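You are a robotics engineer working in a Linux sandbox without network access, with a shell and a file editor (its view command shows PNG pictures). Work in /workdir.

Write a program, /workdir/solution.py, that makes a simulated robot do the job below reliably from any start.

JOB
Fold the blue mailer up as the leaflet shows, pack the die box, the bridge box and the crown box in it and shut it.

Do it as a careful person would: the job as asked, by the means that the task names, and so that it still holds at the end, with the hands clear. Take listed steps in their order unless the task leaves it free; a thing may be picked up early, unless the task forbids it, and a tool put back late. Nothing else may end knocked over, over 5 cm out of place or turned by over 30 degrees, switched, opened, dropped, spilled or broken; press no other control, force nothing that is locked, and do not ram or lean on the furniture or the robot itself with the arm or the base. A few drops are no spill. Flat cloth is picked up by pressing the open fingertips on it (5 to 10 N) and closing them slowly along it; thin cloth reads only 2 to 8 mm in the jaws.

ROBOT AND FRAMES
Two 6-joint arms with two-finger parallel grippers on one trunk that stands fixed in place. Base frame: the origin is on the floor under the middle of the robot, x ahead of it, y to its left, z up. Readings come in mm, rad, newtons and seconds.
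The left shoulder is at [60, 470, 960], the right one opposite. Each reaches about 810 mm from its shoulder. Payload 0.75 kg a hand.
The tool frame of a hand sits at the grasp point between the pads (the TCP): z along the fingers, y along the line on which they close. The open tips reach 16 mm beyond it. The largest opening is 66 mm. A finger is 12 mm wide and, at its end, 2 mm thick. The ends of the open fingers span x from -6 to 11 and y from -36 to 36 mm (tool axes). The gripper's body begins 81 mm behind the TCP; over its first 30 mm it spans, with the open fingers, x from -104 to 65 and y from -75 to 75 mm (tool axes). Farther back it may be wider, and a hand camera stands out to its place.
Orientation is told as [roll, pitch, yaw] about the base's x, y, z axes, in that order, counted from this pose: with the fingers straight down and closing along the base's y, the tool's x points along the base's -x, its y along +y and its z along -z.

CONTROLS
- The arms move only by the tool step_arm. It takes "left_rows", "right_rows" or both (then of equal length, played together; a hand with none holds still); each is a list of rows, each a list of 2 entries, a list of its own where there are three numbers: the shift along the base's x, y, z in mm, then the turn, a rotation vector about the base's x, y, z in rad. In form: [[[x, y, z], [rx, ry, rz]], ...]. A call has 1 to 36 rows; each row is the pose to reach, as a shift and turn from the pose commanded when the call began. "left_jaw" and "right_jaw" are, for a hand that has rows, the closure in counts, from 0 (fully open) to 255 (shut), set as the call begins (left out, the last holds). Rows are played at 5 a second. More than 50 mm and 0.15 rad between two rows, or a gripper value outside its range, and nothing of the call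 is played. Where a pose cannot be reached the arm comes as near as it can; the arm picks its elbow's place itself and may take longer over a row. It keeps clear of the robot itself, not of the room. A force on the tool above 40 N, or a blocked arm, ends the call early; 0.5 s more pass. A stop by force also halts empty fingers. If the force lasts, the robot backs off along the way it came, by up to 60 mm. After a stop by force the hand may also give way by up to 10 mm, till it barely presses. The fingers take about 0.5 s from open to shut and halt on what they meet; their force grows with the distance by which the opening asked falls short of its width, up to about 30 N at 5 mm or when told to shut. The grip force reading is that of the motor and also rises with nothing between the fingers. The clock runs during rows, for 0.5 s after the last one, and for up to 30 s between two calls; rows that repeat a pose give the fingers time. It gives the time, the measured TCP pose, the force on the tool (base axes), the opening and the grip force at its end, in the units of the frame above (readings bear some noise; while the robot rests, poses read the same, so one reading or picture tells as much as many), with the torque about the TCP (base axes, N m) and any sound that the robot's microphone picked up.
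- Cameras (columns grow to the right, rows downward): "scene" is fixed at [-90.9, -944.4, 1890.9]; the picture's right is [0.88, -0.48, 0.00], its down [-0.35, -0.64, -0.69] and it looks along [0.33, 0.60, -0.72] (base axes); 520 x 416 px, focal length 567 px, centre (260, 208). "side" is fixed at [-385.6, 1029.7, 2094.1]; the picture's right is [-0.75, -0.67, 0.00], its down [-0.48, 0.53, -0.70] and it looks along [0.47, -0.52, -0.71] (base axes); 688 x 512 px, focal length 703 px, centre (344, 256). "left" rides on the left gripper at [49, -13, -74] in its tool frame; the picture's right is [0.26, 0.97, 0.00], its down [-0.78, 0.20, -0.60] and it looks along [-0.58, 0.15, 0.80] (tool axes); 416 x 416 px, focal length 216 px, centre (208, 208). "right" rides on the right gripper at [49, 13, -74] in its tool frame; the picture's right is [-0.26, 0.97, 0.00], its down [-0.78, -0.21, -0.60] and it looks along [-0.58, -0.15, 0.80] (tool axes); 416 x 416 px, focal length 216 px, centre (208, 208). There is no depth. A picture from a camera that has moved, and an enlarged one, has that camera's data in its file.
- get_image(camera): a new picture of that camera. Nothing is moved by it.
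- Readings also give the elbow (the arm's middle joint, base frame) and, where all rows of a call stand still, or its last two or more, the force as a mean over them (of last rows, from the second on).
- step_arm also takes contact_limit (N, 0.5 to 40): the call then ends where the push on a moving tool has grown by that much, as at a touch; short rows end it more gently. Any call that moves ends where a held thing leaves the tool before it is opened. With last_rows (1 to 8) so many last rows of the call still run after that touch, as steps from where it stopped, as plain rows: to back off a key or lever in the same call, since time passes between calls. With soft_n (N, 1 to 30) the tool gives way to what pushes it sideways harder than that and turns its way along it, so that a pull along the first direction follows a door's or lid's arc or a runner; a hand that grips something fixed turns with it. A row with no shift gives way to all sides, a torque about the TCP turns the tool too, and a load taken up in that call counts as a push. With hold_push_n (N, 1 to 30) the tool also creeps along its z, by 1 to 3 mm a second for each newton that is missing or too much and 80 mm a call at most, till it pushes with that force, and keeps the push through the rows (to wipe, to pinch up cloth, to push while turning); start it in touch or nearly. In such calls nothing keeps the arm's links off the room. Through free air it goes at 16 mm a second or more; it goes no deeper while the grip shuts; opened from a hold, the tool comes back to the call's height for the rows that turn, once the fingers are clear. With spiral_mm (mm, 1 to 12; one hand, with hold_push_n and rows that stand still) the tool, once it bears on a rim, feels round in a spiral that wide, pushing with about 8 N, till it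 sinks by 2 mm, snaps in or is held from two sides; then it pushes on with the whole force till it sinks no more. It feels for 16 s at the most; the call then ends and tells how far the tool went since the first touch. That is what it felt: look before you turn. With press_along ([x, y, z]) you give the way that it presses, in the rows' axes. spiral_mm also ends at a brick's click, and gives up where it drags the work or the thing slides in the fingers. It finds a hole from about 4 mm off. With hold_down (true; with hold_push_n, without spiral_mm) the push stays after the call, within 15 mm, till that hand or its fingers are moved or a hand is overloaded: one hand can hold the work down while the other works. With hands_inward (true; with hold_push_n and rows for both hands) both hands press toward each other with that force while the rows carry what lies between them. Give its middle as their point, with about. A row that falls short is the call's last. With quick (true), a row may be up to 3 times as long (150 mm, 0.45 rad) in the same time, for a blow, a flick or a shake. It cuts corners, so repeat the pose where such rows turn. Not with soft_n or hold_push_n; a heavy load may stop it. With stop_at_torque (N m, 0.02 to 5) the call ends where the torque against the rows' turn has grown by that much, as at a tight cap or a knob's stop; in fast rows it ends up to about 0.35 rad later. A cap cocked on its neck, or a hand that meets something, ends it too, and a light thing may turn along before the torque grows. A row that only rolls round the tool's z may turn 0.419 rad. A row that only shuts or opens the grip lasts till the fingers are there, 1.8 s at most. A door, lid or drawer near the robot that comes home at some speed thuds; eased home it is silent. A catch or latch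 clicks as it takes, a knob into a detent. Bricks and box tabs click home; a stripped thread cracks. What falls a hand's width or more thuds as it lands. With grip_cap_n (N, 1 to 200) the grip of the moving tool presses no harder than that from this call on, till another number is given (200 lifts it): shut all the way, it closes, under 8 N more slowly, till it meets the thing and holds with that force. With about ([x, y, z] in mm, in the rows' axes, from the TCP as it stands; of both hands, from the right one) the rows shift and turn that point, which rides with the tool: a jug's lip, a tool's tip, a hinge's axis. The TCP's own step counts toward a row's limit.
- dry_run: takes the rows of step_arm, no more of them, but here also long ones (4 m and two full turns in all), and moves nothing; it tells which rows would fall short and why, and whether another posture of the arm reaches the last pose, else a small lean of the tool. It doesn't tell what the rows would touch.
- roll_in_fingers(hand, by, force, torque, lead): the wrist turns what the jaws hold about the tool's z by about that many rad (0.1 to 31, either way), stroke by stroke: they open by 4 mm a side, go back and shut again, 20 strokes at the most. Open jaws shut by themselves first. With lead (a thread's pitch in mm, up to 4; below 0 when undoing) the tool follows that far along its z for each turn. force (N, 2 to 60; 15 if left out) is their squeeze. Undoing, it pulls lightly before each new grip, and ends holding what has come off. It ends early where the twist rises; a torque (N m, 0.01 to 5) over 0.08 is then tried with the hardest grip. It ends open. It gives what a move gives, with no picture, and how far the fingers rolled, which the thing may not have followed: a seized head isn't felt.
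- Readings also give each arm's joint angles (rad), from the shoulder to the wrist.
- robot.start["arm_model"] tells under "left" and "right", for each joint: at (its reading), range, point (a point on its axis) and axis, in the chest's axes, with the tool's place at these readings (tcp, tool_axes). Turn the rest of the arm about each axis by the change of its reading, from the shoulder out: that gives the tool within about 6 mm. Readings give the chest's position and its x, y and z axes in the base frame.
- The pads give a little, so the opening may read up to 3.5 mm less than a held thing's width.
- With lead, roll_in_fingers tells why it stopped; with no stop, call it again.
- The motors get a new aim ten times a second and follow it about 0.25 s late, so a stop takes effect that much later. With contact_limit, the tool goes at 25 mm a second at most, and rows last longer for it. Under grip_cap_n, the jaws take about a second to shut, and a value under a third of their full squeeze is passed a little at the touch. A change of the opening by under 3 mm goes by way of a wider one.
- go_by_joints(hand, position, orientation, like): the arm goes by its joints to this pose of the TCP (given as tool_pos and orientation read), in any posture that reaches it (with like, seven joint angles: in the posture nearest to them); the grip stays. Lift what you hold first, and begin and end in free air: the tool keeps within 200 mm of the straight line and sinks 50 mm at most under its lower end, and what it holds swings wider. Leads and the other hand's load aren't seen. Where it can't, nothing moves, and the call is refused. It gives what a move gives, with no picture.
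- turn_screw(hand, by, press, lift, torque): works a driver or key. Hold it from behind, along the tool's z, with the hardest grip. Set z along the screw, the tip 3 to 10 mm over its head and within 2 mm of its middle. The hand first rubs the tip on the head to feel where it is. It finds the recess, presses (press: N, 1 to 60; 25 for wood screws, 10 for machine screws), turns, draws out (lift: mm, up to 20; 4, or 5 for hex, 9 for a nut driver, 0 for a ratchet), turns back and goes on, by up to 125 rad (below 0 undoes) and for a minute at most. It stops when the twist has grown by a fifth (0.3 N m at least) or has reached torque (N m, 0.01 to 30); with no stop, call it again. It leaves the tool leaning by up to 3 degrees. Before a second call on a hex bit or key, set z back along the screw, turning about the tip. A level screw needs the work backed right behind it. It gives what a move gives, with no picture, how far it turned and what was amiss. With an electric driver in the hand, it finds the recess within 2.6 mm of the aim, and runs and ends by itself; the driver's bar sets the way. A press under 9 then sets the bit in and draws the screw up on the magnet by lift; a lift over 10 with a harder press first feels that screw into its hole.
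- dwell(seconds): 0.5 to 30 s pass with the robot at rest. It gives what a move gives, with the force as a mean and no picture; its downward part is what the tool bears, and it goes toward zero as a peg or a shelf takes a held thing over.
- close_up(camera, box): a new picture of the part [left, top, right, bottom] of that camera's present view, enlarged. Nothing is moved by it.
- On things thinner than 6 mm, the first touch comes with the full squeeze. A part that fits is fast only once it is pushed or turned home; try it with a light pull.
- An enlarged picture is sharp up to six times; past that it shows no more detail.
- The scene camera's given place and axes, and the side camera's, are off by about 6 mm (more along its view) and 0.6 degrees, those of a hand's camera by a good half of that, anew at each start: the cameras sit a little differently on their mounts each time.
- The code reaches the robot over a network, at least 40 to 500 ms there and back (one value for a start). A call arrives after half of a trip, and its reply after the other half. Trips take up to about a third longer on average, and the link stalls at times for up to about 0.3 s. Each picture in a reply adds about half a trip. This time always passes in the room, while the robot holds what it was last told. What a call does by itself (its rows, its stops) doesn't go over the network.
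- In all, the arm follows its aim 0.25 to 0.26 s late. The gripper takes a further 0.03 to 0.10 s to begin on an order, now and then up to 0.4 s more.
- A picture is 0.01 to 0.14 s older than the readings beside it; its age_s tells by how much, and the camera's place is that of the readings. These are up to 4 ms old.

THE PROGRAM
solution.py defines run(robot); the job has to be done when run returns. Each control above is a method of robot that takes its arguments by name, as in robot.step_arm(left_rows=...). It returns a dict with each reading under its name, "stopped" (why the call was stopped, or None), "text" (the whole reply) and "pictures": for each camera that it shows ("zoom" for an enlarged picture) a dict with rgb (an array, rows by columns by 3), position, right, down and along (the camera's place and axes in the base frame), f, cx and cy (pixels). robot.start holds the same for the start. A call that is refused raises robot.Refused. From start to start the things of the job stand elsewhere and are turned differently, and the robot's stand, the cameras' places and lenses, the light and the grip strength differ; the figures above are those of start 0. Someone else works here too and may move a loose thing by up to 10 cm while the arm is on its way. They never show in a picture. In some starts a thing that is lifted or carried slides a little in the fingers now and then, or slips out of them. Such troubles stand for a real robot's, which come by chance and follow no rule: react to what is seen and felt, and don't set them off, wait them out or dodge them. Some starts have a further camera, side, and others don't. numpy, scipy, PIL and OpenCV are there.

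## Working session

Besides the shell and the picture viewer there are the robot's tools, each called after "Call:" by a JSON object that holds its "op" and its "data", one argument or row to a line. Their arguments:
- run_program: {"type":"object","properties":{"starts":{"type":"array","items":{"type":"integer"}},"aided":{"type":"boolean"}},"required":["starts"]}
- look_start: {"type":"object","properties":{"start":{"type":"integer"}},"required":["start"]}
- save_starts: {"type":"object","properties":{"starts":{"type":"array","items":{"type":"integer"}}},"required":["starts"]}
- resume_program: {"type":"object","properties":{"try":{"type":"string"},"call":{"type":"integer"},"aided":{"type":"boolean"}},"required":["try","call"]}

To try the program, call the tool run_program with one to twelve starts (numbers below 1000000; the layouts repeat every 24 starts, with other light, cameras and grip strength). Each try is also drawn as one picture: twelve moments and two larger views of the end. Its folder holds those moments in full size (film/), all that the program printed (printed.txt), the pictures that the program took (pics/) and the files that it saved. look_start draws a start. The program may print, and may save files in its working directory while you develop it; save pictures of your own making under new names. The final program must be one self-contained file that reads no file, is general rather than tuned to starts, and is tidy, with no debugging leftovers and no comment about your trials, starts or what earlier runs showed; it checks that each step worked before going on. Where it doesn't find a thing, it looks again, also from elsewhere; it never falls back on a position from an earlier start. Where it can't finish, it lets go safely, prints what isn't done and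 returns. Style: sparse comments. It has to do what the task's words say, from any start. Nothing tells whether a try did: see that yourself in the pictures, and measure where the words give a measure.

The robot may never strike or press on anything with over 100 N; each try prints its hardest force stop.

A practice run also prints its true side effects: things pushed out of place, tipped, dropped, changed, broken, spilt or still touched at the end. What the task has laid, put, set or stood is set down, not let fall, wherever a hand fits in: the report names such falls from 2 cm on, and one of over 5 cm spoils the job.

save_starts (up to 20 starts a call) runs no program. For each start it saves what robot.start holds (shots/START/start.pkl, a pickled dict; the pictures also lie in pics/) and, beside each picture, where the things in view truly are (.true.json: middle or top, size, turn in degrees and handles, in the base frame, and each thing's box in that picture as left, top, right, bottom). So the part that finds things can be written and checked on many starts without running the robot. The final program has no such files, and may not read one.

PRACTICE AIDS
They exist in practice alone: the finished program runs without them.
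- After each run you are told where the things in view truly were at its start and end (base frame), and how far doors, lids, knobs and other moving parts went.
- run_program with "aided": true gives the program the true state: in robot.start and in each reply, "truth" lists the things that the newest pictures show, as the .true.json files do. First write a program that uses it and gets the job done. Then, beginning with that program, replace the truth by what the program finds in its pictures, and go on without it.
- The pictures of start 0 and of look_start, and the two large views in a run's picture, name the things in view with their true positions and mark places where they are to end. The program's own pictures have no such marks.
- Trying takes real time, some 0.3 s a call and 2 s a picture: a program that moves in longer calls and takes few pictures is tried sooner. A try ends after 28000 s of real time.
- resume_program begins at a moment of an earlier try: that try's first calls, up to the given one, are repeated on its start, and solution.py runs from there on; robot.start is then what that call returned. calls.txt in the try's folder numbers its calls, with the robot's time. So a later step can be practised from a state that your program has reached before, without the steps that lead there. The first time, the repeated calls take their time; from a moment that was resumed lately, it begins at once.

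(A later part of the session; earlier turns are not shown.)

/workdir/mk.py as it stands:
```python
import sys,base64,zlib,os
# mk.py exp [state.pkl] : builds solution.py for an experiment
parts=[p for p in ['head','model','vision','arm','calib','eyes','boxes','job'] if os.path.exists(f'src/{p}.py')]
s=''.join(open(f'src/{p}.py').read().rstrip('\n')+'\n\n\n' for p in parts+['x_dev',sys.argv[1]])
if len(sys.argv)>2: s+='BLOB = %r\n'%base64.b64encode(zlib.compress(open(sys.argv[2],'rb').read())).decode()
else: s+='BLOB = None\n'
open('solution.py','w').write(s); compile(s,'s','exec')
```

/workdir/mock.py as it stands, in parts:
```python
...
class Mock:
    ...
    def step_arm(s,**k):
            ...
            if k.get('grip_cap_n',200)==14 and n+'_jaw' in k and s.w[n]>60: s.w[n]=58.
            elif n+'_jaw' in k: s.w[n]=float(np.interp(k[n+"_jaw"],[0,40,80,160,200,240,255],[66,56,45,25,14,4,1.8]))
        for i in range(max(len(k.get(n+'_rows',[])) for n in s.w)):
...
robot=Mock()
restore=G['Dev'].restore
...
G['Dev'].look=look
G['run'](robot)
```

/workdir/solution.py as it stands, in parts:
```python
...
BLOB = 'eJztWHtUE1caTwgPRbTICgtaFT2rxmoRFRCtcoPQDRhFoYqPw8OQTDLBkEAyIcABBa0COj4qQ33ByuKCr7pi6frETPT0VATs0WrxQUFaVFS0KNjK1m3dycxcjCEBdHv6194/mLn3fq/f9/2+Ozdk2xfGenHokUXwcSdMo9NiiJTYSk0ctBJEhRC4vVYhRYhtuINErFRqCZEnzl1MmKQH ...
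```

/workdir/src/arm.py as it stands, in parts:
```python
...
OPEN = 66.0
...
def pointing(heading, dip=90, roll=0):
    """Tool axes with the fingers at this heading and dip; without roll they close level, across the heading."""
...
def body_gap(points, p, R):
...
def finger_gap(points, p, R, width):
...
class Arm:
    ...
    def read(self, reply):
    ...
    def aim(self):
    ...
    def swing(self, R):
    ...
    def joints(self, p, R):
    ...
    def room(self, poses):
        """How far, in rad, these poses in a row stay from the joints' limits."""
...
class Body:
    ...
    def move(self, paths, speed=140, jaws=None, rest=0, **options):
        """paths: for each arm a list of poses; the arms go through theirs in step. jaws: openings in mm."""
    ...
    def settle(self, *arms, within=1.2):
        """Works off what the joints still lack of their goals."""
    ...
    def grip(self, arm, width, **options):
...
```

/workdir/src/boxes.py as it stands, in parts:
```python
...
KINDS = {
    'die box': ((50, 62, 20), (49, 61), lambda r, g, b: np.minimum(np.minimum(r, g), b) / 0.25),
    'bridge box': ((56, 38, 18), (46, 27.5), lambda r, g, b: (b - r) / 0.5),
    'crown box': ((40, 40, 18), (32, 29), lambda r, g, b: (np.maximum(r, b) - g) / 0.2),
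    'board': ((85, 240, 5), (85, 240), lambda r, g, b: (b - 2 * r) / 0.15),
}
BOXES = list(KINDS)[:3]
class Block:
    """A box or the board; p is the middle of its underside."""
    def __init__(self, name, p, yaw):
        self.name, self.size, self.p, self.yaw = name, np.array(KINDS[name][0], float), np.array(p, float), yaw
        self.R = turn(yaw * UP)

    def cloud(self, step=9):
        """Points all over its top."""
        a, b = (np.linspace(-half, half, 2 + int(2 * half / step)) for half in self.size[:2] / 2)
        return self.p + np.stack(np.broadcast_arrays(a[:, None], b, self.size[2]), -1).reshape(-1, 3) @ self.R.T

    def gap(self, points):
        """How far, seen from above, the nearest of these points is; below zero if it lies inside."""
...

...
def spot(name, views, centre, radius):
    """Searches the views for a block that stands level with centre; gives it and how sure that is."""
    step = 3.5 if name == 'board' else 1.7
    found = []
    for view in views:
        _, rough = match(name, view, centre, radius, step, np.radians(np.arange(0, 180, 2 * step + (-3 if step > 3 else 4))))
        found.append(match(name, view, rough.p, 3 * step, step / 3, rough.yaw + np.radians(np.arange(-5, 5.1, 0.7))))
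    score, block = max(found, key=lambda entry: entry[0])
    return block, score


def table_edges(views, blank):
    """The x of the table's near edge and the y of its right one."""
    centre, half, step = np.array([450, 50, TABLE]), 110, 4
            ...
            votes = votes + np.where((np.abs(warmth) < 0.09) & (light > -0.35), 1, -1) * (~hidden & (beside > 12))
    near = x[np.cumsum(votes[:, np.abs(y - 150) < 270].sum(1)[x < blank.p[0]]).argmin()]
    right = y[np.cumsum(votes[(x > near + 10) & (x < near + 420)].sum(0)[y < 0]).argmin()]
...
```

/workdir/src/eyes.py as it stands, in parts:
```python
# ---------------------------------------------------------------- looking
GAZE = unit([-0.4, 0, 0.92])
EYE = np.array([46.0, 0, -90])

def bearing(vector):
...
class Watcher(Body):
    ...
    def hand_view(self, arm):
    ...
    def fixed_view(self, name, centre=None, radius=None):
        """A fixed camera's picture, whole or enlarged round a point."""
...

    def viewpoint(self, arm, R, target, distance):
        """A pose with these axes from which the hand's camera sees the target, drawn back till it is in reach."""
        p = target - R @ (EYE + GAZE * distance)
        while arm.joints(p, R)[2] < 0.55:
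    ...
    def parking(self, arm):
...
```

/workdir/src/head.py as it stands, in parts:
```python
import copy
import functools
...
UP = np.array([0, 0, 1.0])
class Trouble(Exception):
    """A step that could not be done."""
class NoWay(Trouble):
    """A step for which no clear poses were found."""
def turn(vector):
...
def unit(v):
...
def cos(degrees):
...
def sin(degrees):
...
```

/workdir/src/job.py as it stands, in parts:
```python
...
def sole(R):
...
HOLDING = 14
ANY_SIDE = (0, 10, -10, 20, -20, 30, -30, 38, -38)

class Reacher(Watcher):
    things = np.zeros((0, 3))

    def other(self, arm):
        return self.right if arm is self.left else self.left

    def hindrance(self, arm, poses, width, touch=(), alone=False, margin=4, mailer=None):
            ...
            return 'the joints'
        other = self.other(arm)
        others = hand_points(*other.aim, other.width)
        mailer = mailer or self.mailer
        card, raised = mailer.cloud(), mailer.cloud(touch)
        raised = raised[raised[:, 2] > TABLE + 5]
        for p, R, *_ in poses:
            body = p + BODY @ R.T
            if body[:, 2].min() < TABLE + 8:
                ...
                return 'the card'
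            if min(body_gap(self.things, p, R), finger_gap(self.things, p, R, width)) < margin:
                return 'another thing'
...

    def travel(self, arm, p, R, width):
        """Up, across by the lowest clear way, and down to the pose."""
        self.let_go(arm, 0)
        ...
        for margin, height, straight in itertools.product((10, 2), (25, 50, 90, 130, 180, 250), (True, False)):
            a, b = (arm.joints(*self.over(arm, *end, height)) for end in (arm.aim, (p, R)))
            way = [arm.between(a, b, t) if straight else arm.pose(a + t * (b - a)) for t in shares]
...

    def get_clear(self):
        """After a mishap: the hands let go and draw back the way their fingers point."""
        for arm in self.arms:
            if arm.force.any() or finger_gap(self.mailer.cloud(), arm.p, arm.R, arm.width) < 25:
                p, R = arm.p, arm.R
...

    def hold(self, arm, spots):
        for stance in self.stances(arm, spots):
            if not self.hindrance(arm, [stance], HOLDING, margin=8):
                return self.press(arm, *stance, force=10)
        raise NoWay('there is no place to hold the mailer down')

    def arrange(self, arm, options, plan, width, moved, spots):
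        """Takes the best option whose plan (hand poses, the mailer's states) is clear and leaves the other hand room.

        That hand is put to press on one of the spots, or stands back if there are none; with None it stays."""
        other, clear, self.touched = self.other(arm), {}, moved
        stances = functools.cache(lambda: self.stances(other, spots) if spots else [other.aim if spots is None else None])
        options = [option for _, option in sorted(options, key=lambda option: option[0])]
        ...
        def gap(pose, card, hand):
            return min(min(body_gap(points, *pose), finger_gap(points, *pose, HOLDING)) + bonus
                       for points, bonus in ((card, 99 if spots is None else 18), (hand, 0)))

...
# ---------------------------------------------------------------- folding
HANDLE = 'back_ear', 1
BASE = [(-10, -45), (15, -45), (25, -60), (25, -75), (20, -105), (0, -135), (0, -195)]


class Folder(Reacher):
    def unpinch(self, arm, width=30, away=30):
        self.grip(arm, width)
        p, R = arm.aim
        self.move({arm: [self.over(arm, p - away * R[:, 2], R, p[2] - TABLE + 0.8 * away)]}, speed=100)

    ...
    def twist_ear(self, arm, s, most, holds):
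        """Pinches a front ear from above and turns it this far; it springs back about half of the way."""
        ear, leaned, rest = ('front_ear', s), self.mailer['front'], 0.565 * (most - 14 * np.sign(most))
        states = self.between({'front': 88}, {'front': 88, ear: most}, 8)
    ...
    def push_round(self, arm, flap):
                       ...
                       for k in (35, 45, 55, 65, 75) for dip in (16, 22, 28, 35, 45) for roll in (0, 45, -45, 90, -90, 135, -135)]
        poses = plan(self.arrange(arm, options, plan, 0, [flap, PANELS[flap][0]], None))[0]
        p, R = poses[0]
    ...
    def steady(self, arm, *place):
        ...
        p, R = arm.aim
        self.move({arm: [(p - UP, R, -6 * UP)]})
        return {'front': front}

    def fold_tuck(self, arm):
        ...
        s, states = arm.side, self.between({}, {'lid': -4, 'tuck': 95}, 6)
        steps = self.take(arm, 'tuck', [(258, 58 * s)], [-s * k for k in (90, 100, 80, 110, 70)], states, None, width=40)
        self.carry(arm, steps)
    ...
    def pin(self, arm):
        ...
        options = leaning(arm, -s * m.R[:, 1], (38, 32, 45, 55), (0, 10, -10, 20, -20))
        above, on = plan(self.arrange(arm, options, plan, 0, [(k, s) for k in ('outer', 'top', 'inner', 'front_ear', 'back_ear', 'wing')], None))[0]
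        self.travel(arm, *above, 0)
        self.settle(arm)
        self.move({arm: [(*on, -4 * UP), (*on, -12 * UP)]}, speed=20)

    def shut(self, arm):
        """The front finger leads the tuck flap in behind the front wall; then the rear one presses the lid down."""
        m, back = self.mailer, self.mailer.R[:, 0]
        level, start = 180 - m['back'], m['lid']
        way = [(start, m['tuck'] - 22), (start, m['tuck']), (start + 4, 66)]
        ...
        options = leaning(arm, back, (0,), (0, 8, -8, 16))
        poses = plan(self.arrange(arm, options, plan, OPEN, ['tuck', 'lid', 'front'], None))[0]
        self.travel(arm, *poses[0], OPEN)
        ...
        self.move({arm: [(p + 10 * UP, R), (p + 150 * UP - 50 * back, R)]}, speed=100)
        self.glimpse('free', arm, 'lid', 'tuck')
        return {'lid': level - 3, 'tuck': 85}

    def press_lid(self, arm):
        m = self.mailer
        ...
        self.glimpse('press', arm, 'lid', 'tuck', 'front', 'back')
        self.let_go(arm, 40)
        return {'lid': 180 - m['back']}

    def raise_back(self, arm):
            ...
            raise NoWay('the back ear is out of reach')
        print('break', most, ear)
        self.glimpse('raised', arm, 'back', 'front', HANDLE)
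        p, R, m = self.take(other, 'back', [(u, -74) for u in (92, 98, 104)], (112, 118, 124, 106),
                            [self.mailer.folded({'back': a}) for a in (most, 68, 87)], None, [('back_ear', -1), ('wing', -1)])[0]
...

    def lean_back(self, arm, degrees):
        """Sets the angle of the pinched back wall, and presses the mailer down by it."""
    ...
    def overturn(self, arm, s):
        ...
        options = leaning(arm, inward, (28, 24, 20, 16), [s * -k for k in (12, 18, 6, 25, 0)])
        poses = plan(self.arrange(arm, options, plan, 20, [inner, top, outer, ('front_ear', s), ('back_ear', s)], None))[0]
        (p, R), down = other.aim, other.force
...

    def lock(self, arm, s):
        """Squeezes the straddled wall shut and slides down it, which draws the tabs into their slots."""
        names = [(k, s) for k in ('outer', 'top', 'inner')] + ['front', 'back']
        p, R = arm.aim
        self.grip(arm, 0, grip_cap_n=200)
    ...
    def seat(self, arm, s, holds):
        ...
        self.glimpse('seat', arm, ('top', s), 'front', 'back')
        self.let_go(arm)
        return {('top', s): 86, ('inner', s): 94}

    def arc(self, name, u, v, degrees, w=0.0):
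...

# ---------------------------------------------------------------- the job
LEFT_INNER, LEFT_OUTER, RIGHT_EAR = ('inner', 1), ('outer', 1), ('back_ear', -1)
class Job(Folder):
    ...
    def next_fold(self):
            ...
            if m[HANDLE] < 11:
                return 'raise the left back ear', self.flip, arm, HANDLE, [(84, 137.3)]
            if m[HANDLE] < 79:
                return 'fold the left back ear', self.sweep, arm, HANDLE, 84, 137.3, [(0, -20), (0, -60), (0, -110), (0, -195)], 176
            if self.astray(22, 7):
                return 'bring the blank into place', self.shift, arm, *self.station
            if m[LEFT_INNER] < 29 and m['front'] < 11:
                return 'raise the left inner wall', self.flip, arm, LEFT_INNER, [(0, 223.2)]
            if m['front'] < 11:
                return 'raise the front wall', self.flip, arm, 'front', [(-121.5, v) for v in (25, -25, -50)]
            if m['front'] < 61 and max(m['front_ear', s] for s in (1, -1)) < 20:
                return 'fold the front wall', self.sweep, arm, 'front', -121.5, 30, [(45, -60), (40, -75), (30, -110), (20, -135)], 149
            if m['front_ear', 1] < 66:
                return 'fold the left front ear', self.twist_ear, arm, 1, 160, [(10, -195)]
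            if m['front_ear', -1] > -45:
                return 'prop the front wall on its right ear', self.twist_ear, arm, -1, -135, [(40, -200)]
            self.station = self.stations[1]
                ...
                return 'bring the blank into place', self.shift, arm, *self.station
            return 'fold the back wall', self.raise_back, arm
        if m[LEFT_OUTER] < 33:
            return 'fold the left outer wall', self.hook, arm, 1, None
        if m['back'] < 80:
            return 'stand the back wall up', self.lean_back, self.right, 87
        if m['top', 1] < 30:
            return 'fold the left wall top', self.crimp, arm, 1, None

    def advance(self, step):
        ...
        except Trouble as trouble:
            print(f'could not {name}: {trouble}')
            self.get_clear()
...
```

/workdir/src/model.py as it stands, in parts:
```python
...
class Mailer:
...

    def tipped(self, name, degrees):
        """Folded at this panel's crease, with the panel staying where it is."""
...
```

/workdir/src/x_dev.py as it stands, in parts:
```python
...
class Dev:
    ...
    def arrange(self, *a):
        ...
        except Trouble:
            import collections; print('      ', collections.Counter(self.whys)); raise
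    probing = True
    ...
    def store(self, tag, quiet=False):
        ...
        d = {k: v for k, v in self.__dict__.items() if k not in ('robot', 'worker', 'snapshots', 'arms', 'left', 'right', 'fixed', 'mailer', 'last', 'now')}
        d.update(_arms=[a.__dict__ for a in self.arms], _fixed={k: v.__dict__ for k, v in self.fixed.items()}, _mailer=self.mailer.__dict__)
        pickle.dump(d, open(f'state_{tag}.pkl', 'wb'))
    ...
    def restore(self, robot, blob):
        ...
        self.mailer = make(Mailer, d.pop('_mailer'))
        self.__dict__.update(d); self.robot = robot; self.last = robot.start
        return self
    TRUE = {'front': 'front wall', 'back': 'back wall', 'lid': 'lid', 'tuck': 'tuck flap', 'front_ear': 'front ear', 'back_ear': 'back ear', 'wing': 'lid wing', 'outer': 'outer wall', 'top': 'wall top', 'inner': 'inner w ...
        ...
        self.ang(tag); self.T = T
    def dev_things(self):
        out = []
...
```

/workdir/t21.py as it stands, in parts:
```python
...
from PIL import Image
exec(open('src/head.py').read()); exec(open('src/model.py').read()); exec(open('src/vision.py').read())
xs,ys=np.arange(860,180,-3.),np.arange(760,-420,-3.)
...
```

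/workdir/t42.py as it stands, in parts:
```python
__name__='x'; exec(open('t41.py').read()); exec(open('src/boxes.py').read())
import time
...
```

```bash
cd /workdir && cp src/job.py src/job_ctx14.py
python - <<'EOF'
s=open('src/job.py').read()
i=s.index('# ---------------------------------------------------------------- the job')
s=s[:i].rstrip('\n')+'\n'
s=s.replace("""class Reacher(Watcher):
    things = np.zeros((0, 3))

""","""class Reacher(Watcher):
    def __init__(self, robot):
        super().__init__(robot)
        self.blocks, self.holder, self.touched = {}, None, []

""")
s=s.replace("""        raised = raised[raised[:, 2] > TABLE + 5]
        for p, R, *_ in poses:""","""        raised = raised[raised[:, 2] > TABLE + 5]
        things = np.vstack([card[:0]] + [block.top for name, block in self.blocks.items() if name not in touch])
        for p, R, *_ in poses:""")
s=s.replace("min(body_gap(self.things, p, R), finger_gap(self.things, p, R, width))","min(body_gap(things, p, R), finger_gap(things, p, R, width))")
s=s.replace("""    def travel(self, arm, p, R, width):
""","""    def travel(self, arm, p, R, width, lowest=0):
""")
s=s.replace("self.over(arm, *end, height)) for end","self.over(arm, *end, max(height, lowest))) for end")
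s=s.replace("""    def hold(self, arm, spots):
        for stance in self.stances(arm, spots):
            if not self.hindrance(arm, [stance], HOLDING, margin=8):
                return self.press(arm, *stance, force=10)
        raise NoWay('there is no place to hold the mailer down')

""","")
s=s.replace("""BASE = [(-10, -45), (15, -45), (25, -60), (25, -75), (20, -105), (0, -135), (0, -195)]
""","")
s=s.replace("""    def unpinch(self, arm, width=30, away=30):
""","""    def unpinch(self, arm, width=30, away=30):
        if arm is self.holder:
            self.holder = None
""")
s=s.replace("""        self.move({arm: [(p - UP, R, -6 * UP)]})
        return {'front': front}""","""        self.move({arm: [(p - UP, R, -6 * UP)]})
        self.holder = arm
        return {'front': front}""")
old=s[s.index("        p, R, m = self.take(other, 'back'"):s.index("    def lean_back(")]
s=s.replace(old,"""        self.take_back(other)
        self.glimpse('taken', other, 'back', 'front', HANDLE)
        self.unpinch(arm)
        return {**self.lean_back(other, 68), HANDLE: 84}

    def take_back(self, arm):
        states = [self.mailer.folded({'back': a}) for a in (self.mailer['back'], 68, 87)]
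        p, R, m = self.take(arm, 'back', [(u, -74) for u in (92, 98, 104)], (112, 118, 124, 106), states, None,
                            [('back_ear', -1), ('wing', -1)])[0]
        axes, origin = (part[INDEX['back']] for part in m.frames())
        self.holder, self.grasp = arm, ((p - origin) @ axes, axes.T @ R)

""")
s=s.replace("""    def get_clear(self):
        \"\"\"After a mishap: the hands let go and draw back the way their fingers point.\"\"\"
        for arm in self.arms:
""","""    def get_clear(self, *arms):
        \"\"\"After a mishap: the hands let go and draw back the way their fingers point.\"\"\"
        if self.holder in arms:
            self.holder = None
        for arm in arms:
""")
open('src/job.py','w').write(s)

s=open('src/model.py').read()
old=s[s.index("    def tipped("):s.index("    def cloud(")]
s=s.replace(old,"")
open('src/model.py','w').write(s)

s=open('src/eyes.py').read()
s=s.replace("def viewpoint(self, arm, R, target, distance):","def viewpoint(self, arm, R, target, distance, gaze=GAZE):").replace("(EYE + GAZE * distance)","(EYE + gaze * distance)")
s=s.replace("GAZE = unit([-0.4, 0, 0.92])\n","GAZE, PAST_FINGERS = unit([-0.4, 0, 0.92]), unit([-0.17, 0, 1])\n")
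open('src/eyes.py','w').write(s)

s=open('src/boxes.py').read()
old=s[s.index("        self.R = turn(yaw * UP)"):s.index("    def gap(")]
s=s.replace(old,"""        self.R = turn(yaw * UP)
        a, b = (np.linspace(-half, half, 2 + int(half / 4.5)) for half in self.size[:2] / 2)
        self.top = self.p + np.stack(np.broadcast_arrays(a[:, None], b, self.size[2]), -1).reshape(-1, 3) @ self.R.T

""")
old=s[s.index("    near = x[np.cumsum"):]
s=s.replace(old,"""    along = votes[:, np.abs(y - 150) < 270].sum(1)
    near = x[np.cumsum(along[x < blank.p[0]]).argmin()]
    far = x[np.cumsum(votes[:, np.abs(y - 170) < 90].sum(1) * (x > blank.p[0])).argmax()]
    right = y[np.cumsum(votes[(x > near + 10) & (x < near + 420)].sum(0)[y < 0]).argmin()]
    return near - 8, max(far, blank.cloud()[:, 0].max()), right
""")
s=s.replace('"""The x of the table\'s near edge and the y of its right one."""','"""The bounds of the bare table: x toward the robot, x behind the blank, y to the right."""')
s=s.replace("    step = 3.5 if name == 'board' else 1.7\n    found = []\n","    step, found = 3.5 if name == 'board' else 1.7, [(0, None)]\n")
s=s.replace("np.arange(0, 180, 2 * step + (-3 if step > 3 else 4))","np.arange(0, 180, 4 if name == 'board' else 7.5)")
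s=s.replace("    return block, score\n","    return block if score > (0.55 if name == 'board' else 0.72) else None\n")
s=s.replace('"""Searches the views for a block that stands level with centre; gives it and how sure that is."""','"""Searches the views for a block that stands level with centre."""')
open('src/boxes.py','w').write(s)

s=open('mk.py').read()
s=s.replace("'boxes','job']","'boxes','job','pack','task']")
open('mk.py','w').write(s)
EOF
cat > src/pack.py <<'EOF'
# ---------------------------------------------------------------- packing
SEATS = {'die box': (4, 35), 'bridge box': (28, -31), 'crown box': (-18, -30)}


class Packer(Folder):
    def inside(self, p):
        u, v, _ = np.abs(self.mailer.local(p))
        return u < HALF_U and v < HALF_V

    def floor(self, name, p):
        """The point under p on which this block would stand."""
        board = self.blocks.get('board')
        if name == 'board':
            height = 0
        elif self.inside(p):
            height = CARD
        else:
            height = KINDS['board'][0][2] * (not board or board.gap(p[None]) < 0)
        return np.r_[p[:2], TABLE + height]

    def notice(self, name, views, near, radius):
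        block = spot(name, views, self.floor(name, near), radius)
        if block and block.p[2] != self.floor(name, block.p)[2]:
            block = spot(name, views, self.floor(name, block.p), 12) or block
        if block:
            before = self.blocks.get(name, block).yaw
            alike = np.pi / 2 if block.size[0] == block.size[1] else np.pi
            self.blocks[name] = Block(name, block.p, before + (block.yaw - before + alike / 2) % alike - alike / 2)
            self.spotted(self.blocks[name])
            return self.blocks[name]

    def sights(self, centre):
        """Pictures of a part of the table: from the fixed cameras, then from the right hand, from place after place."""
        yield [self.fixed_view(name, centre, 260) for name in self.trusted]
        arm = self.right
        for turned, (x, y) in itertools.product((0, 45), ((0, 0), (100, 0), (-100, 0), (0, 110), (0, -110))):
            target = centre + [x, y, 0]
            pose = self.viewpoint(arm, pointing(bearing(target - arm.shoulder) + turned, 80), target, 300, PAST_FINGERS)
            if not self.hindrance(arm, [pose], OPEN, margin=20):
                self.travel(arm, *pose, OPEN)
                yield [self.hand_view(arm)]

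    def find(self, name, near, radius=330):
        for views in self.sights(near):
            if self.notice(name, views, near, radius):
                return self.blocks[name]
        raise Trouble(f'the {name} was not found')

    def grasp_pose(self, box, spin, lean, tilt=0):
        """Fingers on both sides of the box's first dimension; they lean along its sides, and tilt across them."""
        heading = np.degrees(box.yaw) + 90 + spin
        R = turn(np.radians(tilt) * np.array([cos(heading), sin(heading), 0])) @ pointing(heading, 90 - lean)
        return box.p + (4 + abs(sin(tilt)) * 22) * UP + sole(R), R

    def seat_pose(self, box, grasp, spin, lean, tilt):
        """The hand's pose that sets the box down in its place, and by how many degrees the box then slants."""
        m, (u, v) = self.mailer, SEATS[box.name]
        R = turn(np.radians(tilt) * np.sign(v) * m.R[:, 0]) @ turn(-np.radians(lean) * m.R[:, 1]) @ pointing(np.degrees(m.yaw) + spin)
        p0, R0 = self.grasp_pose(box, *grasp[:2])
        axes = R @ R0.T @ box.R
        foot = m.at(u, v, CARD / 2) + np.abs(axes[2, :2]) @ box.size[:2] / 2 * UP
        return foot + R @ R0.T @ (p0 - box.p), R, np.degrees(np.arccos(min(1, axes[2, 2])))

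    def grasps(self, arm, box):
        spins = (0, 90, 180, 270) if box.size[0] == box.size[1] else (0, 180)
        for spin, lean in itertools.product(spins, range(-36, 41, 4)):
            for tilt in (0, 4, -4, 8, -8):
                p, R = self.grasp_pose(box, spin, lean, tilt)
                if arm.room([(p, R), (p - 50 * R[:, 2], R), (p + 30 * UP, R)]) > 0.02:
                    yield spin, lean, tilt
                    break

    def handling(self, arm, box):
        """The clear grasp and the clear way to set the box down that slant it least."""
        width = min(OPEN, box.size[0] + 8)

        @functools.cache
        def can_take(grasp):
            return not self.hindrance(arm, [self.grasp_pose(box, *grasp)], OPEN, [box.name, 'board'], margin=2)

        def can_set(grasp, seat):
            p, R, _ = self.seat_pose(box, grasp, *seat)
            return not self.hindrance(arm, [(p, R), (p + 35 * UP, R), (p + 75 * UP, R)], width, [box.name], margin=3.5)

        seats = [seat for seat in itertools.product((0, 180), range(4, 37, 4), (3, 7, 10, 13))
                 if can_set((0, seat[1] * (1 if seat[0] == 0 else -1)), seat)]
        pairs = [(self.seat_pose(box, grasp, *seat)[2] + 1.5 * abs(grasp[2]) + 0.15 * abs(grasp[1])
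                  + arm.swing(self.grasp_pose(box, *grasp)[1]), grasp, seat) for grasp in self.grasps(arm, box) for seat in seats]
        for _, grasp, seat in sorted(pairs):
            if can_take(grasp) and can_set(grasp, seat):
                return grasp, seat
        raise NoWay(f'the {box.name} is out of reach')

    def pick(self, arm, name):
        box = self.blocks[name]
        for _ in range(5):
            grasp, seat = self.handling(arm, box)
            p, R = self.grasp_pose(box, *grasp)
            self.travel(arm, p - 50 * R[:, 2], R, OPEN, 50)
            self.settle(arm, within=2)
            aimed, box = box, self.notice(name, [self.hand_view(arm)], box.p, 130) or self.find(name, box.p)
            if arm.swing(R) < 0.01 and np.linalg.norm(arm.aim[0] - p) < 55 and np.abs(box.top - aimed.top).max() < 12:
                break
        else:
            raise Trouble(f'the {name} kept moving')
        p, R = self.grasp_pose(box, *grasp)
        print('   grasp', grasp, 'seat', seat, 'slant', round(self.seat_pose(box, grasp, *seat)[2]))
        self.move({arm: [(p - 26 * R[:, 2], R)]}, speed=70)
        self.settle(arm)
        self.move({arm: [(p, R)]}, speed=50)
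        self.grip(arm, 0)
        self.glimpse('gripped', arm)
        if abs(arm.width - box.size[0] + 1) > 4:
            raise Trouble(f'the grasp missed the {name}')
        del self.blocks[name]
        self.move({arm: [self.over(arm, p, R, 45)]}, speed=70)
        return box, grasp, seat

    def pack(self, arm, name):
        """Takes a box round the front of the lid and sets it down inside."""
        near = self.blocks[name].p
        try:
            box, grasp, seat = self.pick(arm, name)
            p, R, _ = self.seat_pose(box, grasp, *seat)
            self.travel(arm, self.mailer.at(-35, -180, 50), R, arm.width, 45)
            self.travel(arm, p + 80 * UP, R, arm.width)
            near = p
            self.look(None, shift=4)
            p, R, _ = self.seat_pose(box, grasp, *seat)
            self.move({arm: [(p + 75 * UP, R), (p + 55 * UP, R)]}, speed=70)
            self.settle(arm, within=1.5)
            self.move({arm: [(p + 8 * UP, R), (p - UP, R, -2 * UP)]}, speed=45)
            self.glimpse('set', arm)
            self.grip(arm, min(OPEN, box.size[0] + 8))
            self.move({arm: [(p + 5 * UP, R), (p + 75 * UP, R)]}, speed=70)
            self.grip(arm, OPEN)
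        except NoWay:
            raise
        except Trouble as trouble:
            print(f'the {name} was not packed: {trouble}')
            self.grip(arm, OPEN)
            self.move({arm: [self.over(arm, arm.p, arm.R, 85)]}, speed=70)
        self.notice(name, [self.hand_view(arm)], near, 70) or self.find(name, near)
EOF
cat > src/task.py <<'EOF'
# ---------------------------------------------------------------- the job
class Job(Packer):
    def __init__(self, robot):
        super().__init__(robot)
        self.done, self.tries = set(), collections.Counter()

    def survey(self):
        """Finds the boxes, their board and the table's bounds, and lays out the places where the mailer is worked on."""
        centre, seen = np.array([480, -110, TABLE]), []
        for views in self.sights(centre):
            seen += views
            for name in set(BOXES) - set(self.blocks):
                self.notice(name, views, centre, 330)
            if len(self.blocks) == len(BOXES) and len(seen) > len(self.trusted):
                break
        else:
            raise Trouble('the boxes were not all found')
        middle = np.mean([block.p for block in self.blocks.values()], 0)
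        self.notice('board', seen, middle, 40) or self.find('board', middle, 60)
        self.bounds = near, far, _ = table_edges(seen, self.mailer)
        print('bounds', self.bounds)
        x = np.clip(near + 100, 362, 382)
        self.places = {'flat': (np.clip(far - 294, 378, 408), 150, 0.14), 'sides': (x, 120 - 0.25 * (x - 368), 0.09),
                       'packing': (375, 60, 0.3)}

    def astray(self, place, shift, twist):
        x, y, yaw = self.place = self.places[place]
        return np.linalg.norm(self.mailer.p[:2] - [x, y]) > shift or abs(self.mailer.yaw - yaw) > np.radians(twist)

    def locked(self, s):
        return self.mailer['outer', s] > 80 and self.mailer['top', s] + self.mailer['inner', s] > 165

    def creasing(self):
        """Steps on the flat blank: each is a name, an action and its arguments."""
        m, arm = self.mailer, self.left
        if m['back'] > 15:
            return
        flat = max(abs(m['front_ear', s]) for s in (1, -1)) < 20
        if m[HANDLE] < 11:
            return 'raise the left back ear', self.flip, arm, HANDLE, [(84, 137.3)]
        if m[HANDLE] < 79:
            return 'fold the left back ear', self.sweep, arm, HANDLE, 84, 137.3, [(0, -20), (0, -60), (0, -110), (0, -195)], 176
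        if m['front_ear', -1] > -45 and self.astray('flat', 22, 7):
            return 'bring the blank into place', self.shift, arm, *self.place
        if m['inner', 1] < 29 and m['front'] < 11:
            return 'raise the left inner wall', self.flip, arm, ('inner', 1), [(0, 223.2)]
        if m['front'] < 11:
            return 'raise the front wall', self.flip, arm, 'front', [(-121.5, v) for v in (25, -25, -50)]
        if m['front'] < 61 and flat:
            return 'fold the front wall', self.sweep, arm, 'front', -121.5, 30, [(45, -60), (40, -75), (30, -110), (20, -135)], 149
        if m['front_ear', 1] < 66:
            return 'fold the left front ear', self.twist_ear, arm, 1, 160, [(10, -195)]
        if m['front_ear', -1] > -45:
            return 'prop the front wall on its right ear', self.twist_ear, arm, -1, -135, [(40, -200)]
        if self.astray('sides', 10, 4):
            return 'move the blank between the hands', self.shift, arm, *self.place
        return 'fold the back wall', self.raise_back, arm

    def closing(self, arm, s):
        side = arm.name
        if not self.locked(s):
            return f'lock the {side} side', self.roll_and_lock, arm, s
        return f'press the {side} side home', self.seat, arm, s

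    def left_side(self):
        m, arm = self.mailer, self.left
        if ('seated', 1) in self.done:
            return
        if not self.locked(1):
            if not self.holder:
                return 'take the back wall again', self.raise_back, arm
            if m['outer', 1] < 33:
                return 'fold the left outer wall', self.hook, arm, 1
            if m['back'] < 80:
                return 'stand the back wall up', self.lean_back, self.right, 87
            if m['top', 1] < 30:
                return 'fold the left wall top', self.crimp, arm, 1
        return self.closing(arm, 1)

    def held_by(self, arm, place):
        """The step that gets the front wall into this hand, or frees both hands."""
        if self.holder and self.holder is not arm:
            return 'let go of the mailer', self.release, self.holder
        if arm and not self.holder:
            self.astray(place, 0, 0)
            return f'steady the mailer from the {arm.name}', self.steady, arm, *self.place

    def right_side(self):
        m, arm = self.mailer, self.right
        if ('seated', -1) in self.done:
            return
        if step := self.held_by(self.left, 'sides'):
            return step
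        if not self.locked(-1):
            for ear in ('back_ear', 'front_ear'):
                if m[ear, -1] < 75:
                    return f"fold the right {ear.replace('_', ' ')}", self.push_round, arm, (ear, -1)
            if min(m['outer', -1], m['top', -1]) < 28:
                return 'fold the right side', self.overturn, arm, -1
        return self.closing(arm, -1)

    def packing(self):
        for name in BOXES:
            if name not in self.done:
                if step := self.held_by(None, 'packing'):
                    return step
                if self.astray('packing', 18, 8):
                    return 'bring the mailer to the boxes', self.shift, self.left, *self.place
                return f'pack the {name}', self.pack, self.right, name

    def shutting(self):
        m = self.mailer
        if 'shut' in self.done:
            return
        if m['lid'] > 78:
            return 'press the lid home', self.press_lid, self.left
        if m['tuck'] < 30:
            return self.held_by(self.left, 'lid') or ('fold the tuck flap', self.fold_tuck, self.right)
        for arm in self.right, self.left:
            if m['wing', arm.side] < 82:
                return self.held_by(self.other(arm), 'lid') or (f'fold the {arm.name} wing', self.push_round, arm, ('wing', arm.side))
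        if step := self.held_by(None, 'lid'):
            return step
        if self.astray('lid', 25, 10):
            return 'bring the mailer back into place', self.shift, self.left, *self.place
        return 'shut the lid', self.shut, self.left

    def next_step(self):
        for stage in self.creasing, self.left_side, self.right_side, self.packing, self.shutting:
            if step := stage():
                return step

    def advance(self, name, action, arm, *arguments):
        """Does a step and looks at what came of it."""
        self.tries[name] += 1
        if self.tries[name] > 6:
            raise Trouble(f'could not {name}')
        print(name)
        self.touched = []
        try:
            moved, shift, spread = action(arm, *arguments), 6, 0.45 if action == self.shut else 0.22
        except Trouble as trouble:
            print(f'could not {name}: {trouble}')
            self.get_clear(*(hand for hand in self.arms if hand is not self.holder or hand.width < 0.7))
            moved, shift, spread = {crease: self.mailer[crease] for crease in self.touched}, 12, 0.45
        if action != self.pack:
            self.look(self.other(self.holder) if self.holder else arm, moved, shift, spread)
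EOF
sed -i 's/^import copy$/import collections\nimport copy/' src/head.py
grep -n "holds" src/job.py | head -40
```

```text
209:    def take(self, arm, name, spots, headings, states, holds=(), touch=(), width=36, rolls=(0, 180)):
224:        before, first, *poses = plan(self.arrange(arm, options, plan, 6, [name, *touch], holds))[0]
263:    def twist_ear(self, arm, s, most, holds):
267:        steps = self.take(arm, ear, [(-100, 123 * s)], (0, -15 * s, 15 * s), states, holds, ['front'], width=26)
273:    def hook(self, arm, s, holds):
281:                steps = self.take(arm, inner, [(0, 205 * s)], [-90 * s + k for k in ANY_SIDE], states, holds,
473:    def shove(self, arm, s, holds, way, reach, width, ending):
504:        poses = plan(self.arrange(arm, options, plan, width, [inner, top, outer, ('front_ear', s), ('back_ear', s)], holds))[0]
508:    def crimp(self, arm, s, holds):
514:        poses = self.shove(arm, s, holds, way, 8, 0, [(v, w, 0, 0) for v, w in ((10, 72.5), (12, 71), (13.5, 68.5), (14, 66), (14, 65))])
524:    def roll(self, arm, s, holds):
530:        poses = self.shove(arm, s, holds, way, 36, OPEN, ending)
552:    def seat(self, arm, s, holds):
561:        above, on = plan(self.arrange(arm, options, plan, 0, [(k, s) for k in ('outer', 'top', 'inner', 'front_ear', 'back_ear')], holds))[0]
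579:    def flip(self, arm, name, spots, holds=(), press=23):
594:        option = self.arrange(arm, options, plan, OPEN, self.family(name), holds)
```

```bash
cd /workdir && python - <<'EOF'
import re
s=open('src/job.py').read()
def rep(a,b,n=1):
    global s
    assert s.count(a)>=1,(a,s.count(a))
    s=s.replace(a,b)
rep("def arrange(self, arm, options, plan, width, moved, spots):","def arrange(self, arm, options, plan, width, moved, spots=()):")
rep("That hand is put to press on one of the spots, or stands back if there are none; with None it stays.","Unless that hand holds the mailer, it is put to press on one of the spots, or stands back if there are none.")
rep("        stances = functools.cache(lambda: self.stances(other, spots) if spots else [other.aim if spots is None else None])",
    "        stays = self.holder is other\n        stances = functools.cache(lambda: [other.aim] if stays else self.stances(other, spots) if spots else [None])")
rep("99 if spots is None else 18","99 if stays else 18")
rep("def hook(self, arm, s, holds):","def hook(self, arm, s):")
rep("""for k in ANY_SIDE], states, holds,
                                  [top""","""for k in ANY_SIDE], states, (),
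                                  [top""")
rep("[flap, PANELS[flap][0]], None))","[flap, PANELS[flap][0]]))")
rep("states, None, width=40)","states, width=40)")
rep("'back_ear', 'wing')], None))","'back_ear', 'wing')]))")
rep("['tuck', 'lid', 'front'], None))","['tuck', 'lid', 'front']))")
rep("(112, 118, 124, 106), states, None,","(112, 118, 124, 106), states, (),")
rep("('back_ear', s)], None))","('back_ear', s)]))")
rep("def shove(self, arm, s, holds, way","def shove(self, arm, s, way")
rep("('back_ear', s)], holds))","('back_ear', s)]))")
rep("def crimp(self, arm, s, holds):","def crimp(self, arm, s):")
rep("self.shove(arm, s, holds, way","self.shove(arm, s, way")
rep("def roll(self, arm, s, holds):","def roll(self, arm, s):")
rep("def seat(self, arm, s, holds):","def seat(self, arm, s):")
rep("'back_ear')], holds))","'back_ear')]))")
rep("""        self.blocks, self.holder, self.touched = {}, None, []""","""        self.blocks, self.holder, self.touched, self.done = {}, None, [], set()""")
rep("""        self.move({arm: [(*on, -4 * UP), (*on, -12 * UP)]}, speed=20)
""","""        self.move({arm: [(*on, -4 * UP), (*on, -12 * UP)]}, speed=20)
        self.holder = arm
""")
rep("""        m, back = self.mailer, self.mailer.R[:, 0]
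        level, start""","""        self.pin(self.other(arm))
        m, back = self.mailer, self.mailer.R[:, 0]
        level, start""")
rep("""        self.glimpse('free', arm, 'lid', 'tuck')
""","""        self.glimpse('free', arm, 'lid', 'tuck')
        self.let_go(self.holder)
        self.holder = None
""")
rep("""        self.let_go(arm, 40)
        return {'lid'""","""        self.let_go(arm, 40)
        self.done.add('lid pressed')
        return {'lid'""")
rep("""        self.let_go(arm)
        return {('top', s): 86""","""        self.let_go(arm)
        self.done.add(('pressed', s))
        return {('top', s): 86""")
rep("""        other = self.other(arm)
        for most, ear in""","""        other = self.other(arm)
        if self.mailer['back'] > 30:
            with contextlib.suppress(NoWay):
                self.take_back(other)
                return self.lean_back(other, 68)
        for most, ear in""")
rep("""        print('break', most, ear)
""","""        self.holder = arm
""")
rep("""    def lock(self, arm, s):
        \"\"\"Squeezes the straddled wall shut and slides down it, which draws the tabs into their slots.\"\"\"
""","""    def lock(self, arm, s):
        \"\"\"Squeezes the straddled wall shut and slides down it, which draws the tabs into their slots.\"\"\"
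        self.roll(arm, s)
""")
rep("""    def take(self, arm, name""","""    def release(self, arm):
        self.unpinch(arm)
        return {wall: min(84, self.mailer[wall]) for wall in ('front', 'back')}

    def take(self, arm, name""")
open('src/job.py','w').write(s)
s=open('src/task.py').read()
rep("        self.done, self.tries = set(), collections.Counter()","        self.tries = collections.Counter()")
rep("self.roll_and_lock","self.lock")
rep("'packing': (375, 60, 0.3)}","'packing': (375, 60, 0.3), 'lid': (368, 120, 0.1)}")
rep("""        if ('seated', 1) in self.done:
""","""        if self.achieved('left side', ('pressed', 1) in self.done and self.locked(1)):
""")
rep("""        if ('seated', -1) in self.done:
""","""        if self.achieved('right side', ('pressed', -1) in self.done and self.locked(-1)):
""")
rep("""            if name not in self.done:
""","""            if not self.achieved(name, name in self.blocks and self.inside(self.blocks[name].p)):
""")
rep("""        if 'shut' in self.done:
""","""        for name in BOXES:
            self.blocks.pop(name, None)
        if self.achieved('lid', 'lid pressed' in self.done and m['lid'] + m['back'] > 168):
""")
rep("""    def locked(self, s):""","""    def achieved(self, part, seen):
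        if seen:
            self.done.add(part)
        return part in self.done

    def locked(self, s):""")
open('src/task.py','w').write(s)
s=open('src/pack.py').read()
rep("""        near = self.blocks[name].p
        try:""","""        near = self.blocks[name].p if name in self.blocks else self.find(name, self.mailer.at(0, -150, 0)).p
        try:""")
open('src/pack.py','w').write(s)
s=open('src/x_dev.py').read()
i=s.index("    def dev_things(self):")
s=s[:i]+'''    def dev_things(self, T=None):
        self.blocks = {n: Block(n, c, np.radians(y)) for n, c, y in (('board', (507, -183, 740), -93), ('die box', (587, -188, 745), -87), ('bridge box', (502, -183, 745), -94), ('crown box', (422, -178, 745), -100))}
    def spotted(self, block):
        t = self.now.get(block.name.replace('board', 'dispatch board')); al = 90 if block.name[0] == 'c' else 180
        print(f"  spot {block.name} {block.p} {np.degrees(block.yaw):.0f}", f"local{self.mailer.local(block.p)[:2]}" if self.inside(block.p) else '', f"e{block.p[:2] - t['centre'][:2]} {(np.degrees(block.yaw) - t['yaw'] + al / 2) % al - al / 2:.0f} z{t['centre'][2]} tilt{t['tilt']}" if t else '')
    def steps(self, n=99, until=None):
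        for _ in range(n):
            step = self.next_step()
            if not step or until and until in step[0]: break
            self.advance(*step)
'''
s=s.replace("        self.__dict__.update(d); self.robot = robot; self.last = robot.start\n","        self.blocks, self.holder, self.touched, self.done, self.tries = {}, None, [], set(), collections.Counter(); d.pop('things', 0)\n        self.__dict__.update(d); self.robot = robot; self.last = robot.start\n        self.holder = self.holder and getattr(self, self.holder)\n")
s=s.replace("        d.update(_arms=","        d.update(holder=self.holder and self.holder.name, blocks={}, _blocks={k: (b.p, b.yaw) for k, b in self.blocks.items()})\n        d.update(_arms=")
s=s.replace("        self.holder = self.holder and getattr(self, self.holder)\n","        self.holder = self.holder and getattr(self, self.holder); self.blocks = {k: Block(k, *v) for k, v in d.get('_blocks', {}).items()}\n")
s=s.replace("            import collections; print","            print")
open('src/x_dev.py','w').write(s)
s=open('mock.py').read()
s=s.replace("G['run'](robot)","""def notice(self,name,views,near,radius):
    if name not in self.blocks: self.blocks[name]=G['Block'](name,self.mailer.at(*G['SEATS'][name],1.5),self.mailer.yaw+np.pi/2)
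    robot.size=self.blocks[name].size[0]
    return self.blocks[name]
G['Dev'].notice=notice; G['Dev'].hand_view=G['Dev'].fixed_view=lambda *a:None
pick=G['Packer'].pick
def pk(self,arm,name):
    robot.size=self.blocks[name].size[0]
    try: return pick(self,arm,name)
    finally: robot.size=0
G['Packer'].pick=pk
G['run'](robot)""")
s=s.replace("            elif n+'_jaw' in k:","            elif k.get(n+'_jaw')==255 and getattr(s,'size',0) and s.w[n]>60: s.w[n]=s.size-1; s.size=0\n            elif n+'_jaw' in k:")
s=s.replace("    robot.size=self.blocks[name].size[0]\n    return self.blocks[name]","    return self.blocks[name]")
open('mock.py','w').write(s)
EOF
sed -i 's/^import copy$/import contextlib\nimport copy/' src/head.py
cat > src/e48.py <<'EOF'
class X(Dev, Job): pass
def run(robot):
    b = X.__new__(X).restore(robot, BLOB); L, R = b.arms; b.T = {}; b.dev_things(); b.probing = 1
    if not b.real: b.peek = lambda *a, **k: 0
    env = __import__('os').environ.get
    b.places = {'packing': eval(env('P', '375,60,.3')), 'lid': eval(env('Q', '375,60,.3'))}; b.done = {'left side', 'right side'}; b.holder = L
    b.steps(until=env('U', 'tuck'))
EOF
python mk.py e48 runs/101_start22/state_373.pkl && time U=zz python mock.py 2>&1 | cut -c1-220
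```

```text
let go of the mailer
  look t 10
bring the mailer to the boxes
  look t 27
pack the die box
could not pack the die box: the die box is out of reach
pack the die box
could not pack the die box: the die box is out of reach
pack the die box
could not pack the die box: the die box is out of reach
pack the die box
could not pack the die box: the die box is out of reach
pack the die box
could not pack the die box: the die box is out of reach
pack the die box
could not pack the die box: the die box is out of reach
Traceback (most recent call last):
  File "/workdir/mock.py", line 91, in <module>
    G['run'](robot)
    ~~~~~~~~^^^^^^^
  File "solution.py", line 2138, in run
    b.steps(until=env('U', 'tuck'))
    ~~~~~~~^^^^^^^^^^^^^^^^^^^^^^^^
  File "solution.py", line 2129, in steps
    self.advance(*step)
    ~~~~~~~~~~~~^^^^^^^
  File "solution.py", line 1967, in advance
    raise Trouble(f'could not {name}')
sol.Trouble: could not pack the die box
real	0m1.264s
user	0m1.253s
sys	0m0.040s
```

```bash
cd /workdir && cat > t43.py <<'EOF'
src=open('mock.py').read().replace("G['run'](robot)\n","").replace("G['run'](robot)","")
exec(src); globals().update({k:v for k,v in G.items() if k not in('run',)})
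b=X.__new__(X).restore(robot,BLOB); L,R=b.arms; b.dev_things()
import sys
x,y,yaw=eval(sys.argv[1]); b.mailer.p[:2]=x,y; b.mailer.R=turn(yaw*UP); L.goal=L.joints(*b.parking(L))
print({n:round(b.mailer[n]) for n in NAMES[1:]})
for name in BOXES:
    box=b.blocks[name]; w=min(OPEN,box.size[0]+8); print(name, list(b.grasps(R,box)))
    for spin in (0,180):
      for tilt in (3,7,10,13):
        o=[]
        for lean in range(4,37,4):
            p,Q,_=b.seat_pose(box,(0,lean*(1 if spin==0 else -1)),spin,lean,tilt)
            why=None
            for dz in (0,35,75): why=why or b.hindrance(R,[(p+dz*UP,Q)],w,[name],margin=3.5,mailer=b.mailer)
            o.append((why or 'OK').replace('the ','')[:12].ljust(12))
        print(spin,tilt,*o)
EOF
python t43.py 375,60,.3
```

```text
{'front': 85, 'back': 83, 'lid': 0, 'tuck': 1, ('front_ear', 1): 83, ('back_ear', 1): 80, ('wing', 1): 1, ('outer', 1): 89, ('top', 1): 86, ('inner', 1): 93, ('front_ear', -1): 89, ('back_ear', -1): 91, ('wing', -1): 2, ('outer', -1): 89, ('top', -1): 87, ('inner', -1): 96}
die box [(0, 0, 8), (0, 4, 0), (0, 8, 0), (0, 12, 0), (0, 16, 0), (0, 20, 0), (0, 24, 0), (0, 28, 0), (0, 32, 0), (0, 36, 0), (0, 40, 0), (180, -36, 0), (180, -32, 0), (180, -28, 0), (180, -24, 0), (180, -20, 0), (180, -16, 0), (180, -12, 0), (180, -8, 0), (180, -4, 0), (180, 0, -4)]
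0 3 joints       joints       joints       joints       finger ('fro finger ('fro body front   body front   body front  
0 7 joints       joints       body lid     body lid     finger ('inn finger ('inn body front   body front   body front  
0 10 joints       joints       body lid     body lid     finger ('inn finger ('inn body front   body front   body front  
0 13 joints       body lid     body lid     body lid     OK           body front   finger front body front   body front  
180 3 joints       joints       joints       finger ('fro finger ('fro finger ('fro platform     platform     platform    
180 7 joints       joints       finger ('inn finger ('inn finger ('inn finger ('inn platform     platform     platform    
180 10 joints       joints       OK           finger ('inn finger ('inn finger ('inn platform     platform     platform    
180 13 joints       OK           OK           OK           OK           OK           finger front platform     platform    
bridge box [(0, -20, 8), (0, -16, 0), (0, -12, 0), (0, -8, 0), (0, -4, 0), (0, 0, 0), (0, 4, 0), (0, 8, 0), (0, 12, 0), (0, 16, 0), (0, 20, 0), (0, 24, 0), (0, 28, 0), (0, 32, 0), (0, 36, 0), (0, 40, 0), (180, -36, 0), (180, -32, 0), (180, -28, 0), (180, -24, 0), (180, -20, 0), (180, -16, 0), (180, -12, 0), (180, -8, 0), (180, -4, 0), (180, 0, 0), (180, 4, 0), (180, 8, 0), (180, 12, 0), (180, 16, 0), (180, 20, -4)]
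0 3 joints       joints       body lid     body lid     body lid     body front   body front   body front   body front  
0 7 joints       joints       joints       body lid     body lid     body front   body front   body front   body front  
0 10 joints       joints       joints       joints       body lid     body front   body front   body front   body front  
0 13 joints       joints       joints       joints       joints       body front   body front   body front   body front  
180 3 joints       joints       body lid     finger ('inn finger ('inn finger ('fro finger ('fro finger ('fro finger ('fro
180 7 joints       joints       joints       finger ('inn finger ('inn finger ('inn finger ('inn finger ('fro finger ('fro
180 10 joints       joints       joints       body lid     finger ('top finger ('inn finger ('inn finger ('inn finger ('fro
180 13 joints       joints       joints       joints       joints       OK           OK           finger ('top finger ('top
crown box [(0, -36, 0), (0, -32, 0), (0, -28, 0), (0, -24, 0), (0, -20, 0), (0, -16, 0), (0, -12, 0), (0, -8, 0), (0, -4, 0), (0, 0, 0), (0, 4, 0), (0, 8, 0), (0, 12, 0), (0, 16, 0), (0, 20, 0), (0, 24, 0), (0, 28, 0), (0, 32, 0), (0, 36, 0), (0, 40, 0), (90, -36, 0), (90, -32, 0), (90, -28, 0), (90, -24, 0), (90, -20, 0), (90, -16, 0), (90, -12, 0), (90, -8, 0), (90, -4, 0), (90, 0, 0), (90, 4, 0), (90, 8, 0), (90, 12, 0), (90, 16, 0), (90, 20, 0), (90, 24, 0), (90, 28, 0), (90, 32, 0), (90, 36, 0), (90, 40, 0), (180, -36, 0), (180, -32, 0), (180, -28, 0), (180, -24, 0), (180, -20, 0), (180, -16, 0), (180, -12, 0), (180, -8, 0), (180, -4, 0), (180, 0, 0), (180, 4, 0), (180, 8, 0), (180, 12, 0), (180, 16, 0), (180, 20, 0), (180, 24, 0), (180, 28, 0), (180, 32, 0), (180, 36, 0), (180, 40, 0), (270, -36, 0), (270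, -32, 0), (270, -28, 0), (270, -24, 0), (270, -20, 0), (270, -16, 0), (270, -12, 0), (270, -8, 0), (270, -4, 0), (270, 0, 0), (270, 4, 0), (270, 8, 0), (270, 12, 0), (270, 16, 0), (270, 20, 0), (270, 24, 0), (270, 28, 0), (270, 32, 0), (270, 36, 0), (270, 40, 8)]
0 3 body lid     body lid     finger front finger front finger front finger front finger front finger front finger front
0 7 body lid     body lid     finger front finger front finger front finger front finger front finger front finger front
0 10 joints       body lid     finger front finger front finger front finger front finger front finger front finger front
0 13 joints       joints       finger front finger front finger front finger front finger front finger front finger front
180 3 OK           finger ('top finger front finger front finger front finger front platform     platform     platform    
180 7 OK           OK           finger front finger front finger front finger front platform     platform     platform    
180 10 joints       OK           finger front finger front finger front finger front platform     platform     platform    
180 13 joints       joints       finger front finger front finger front finger front platform     platform     platform    
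```

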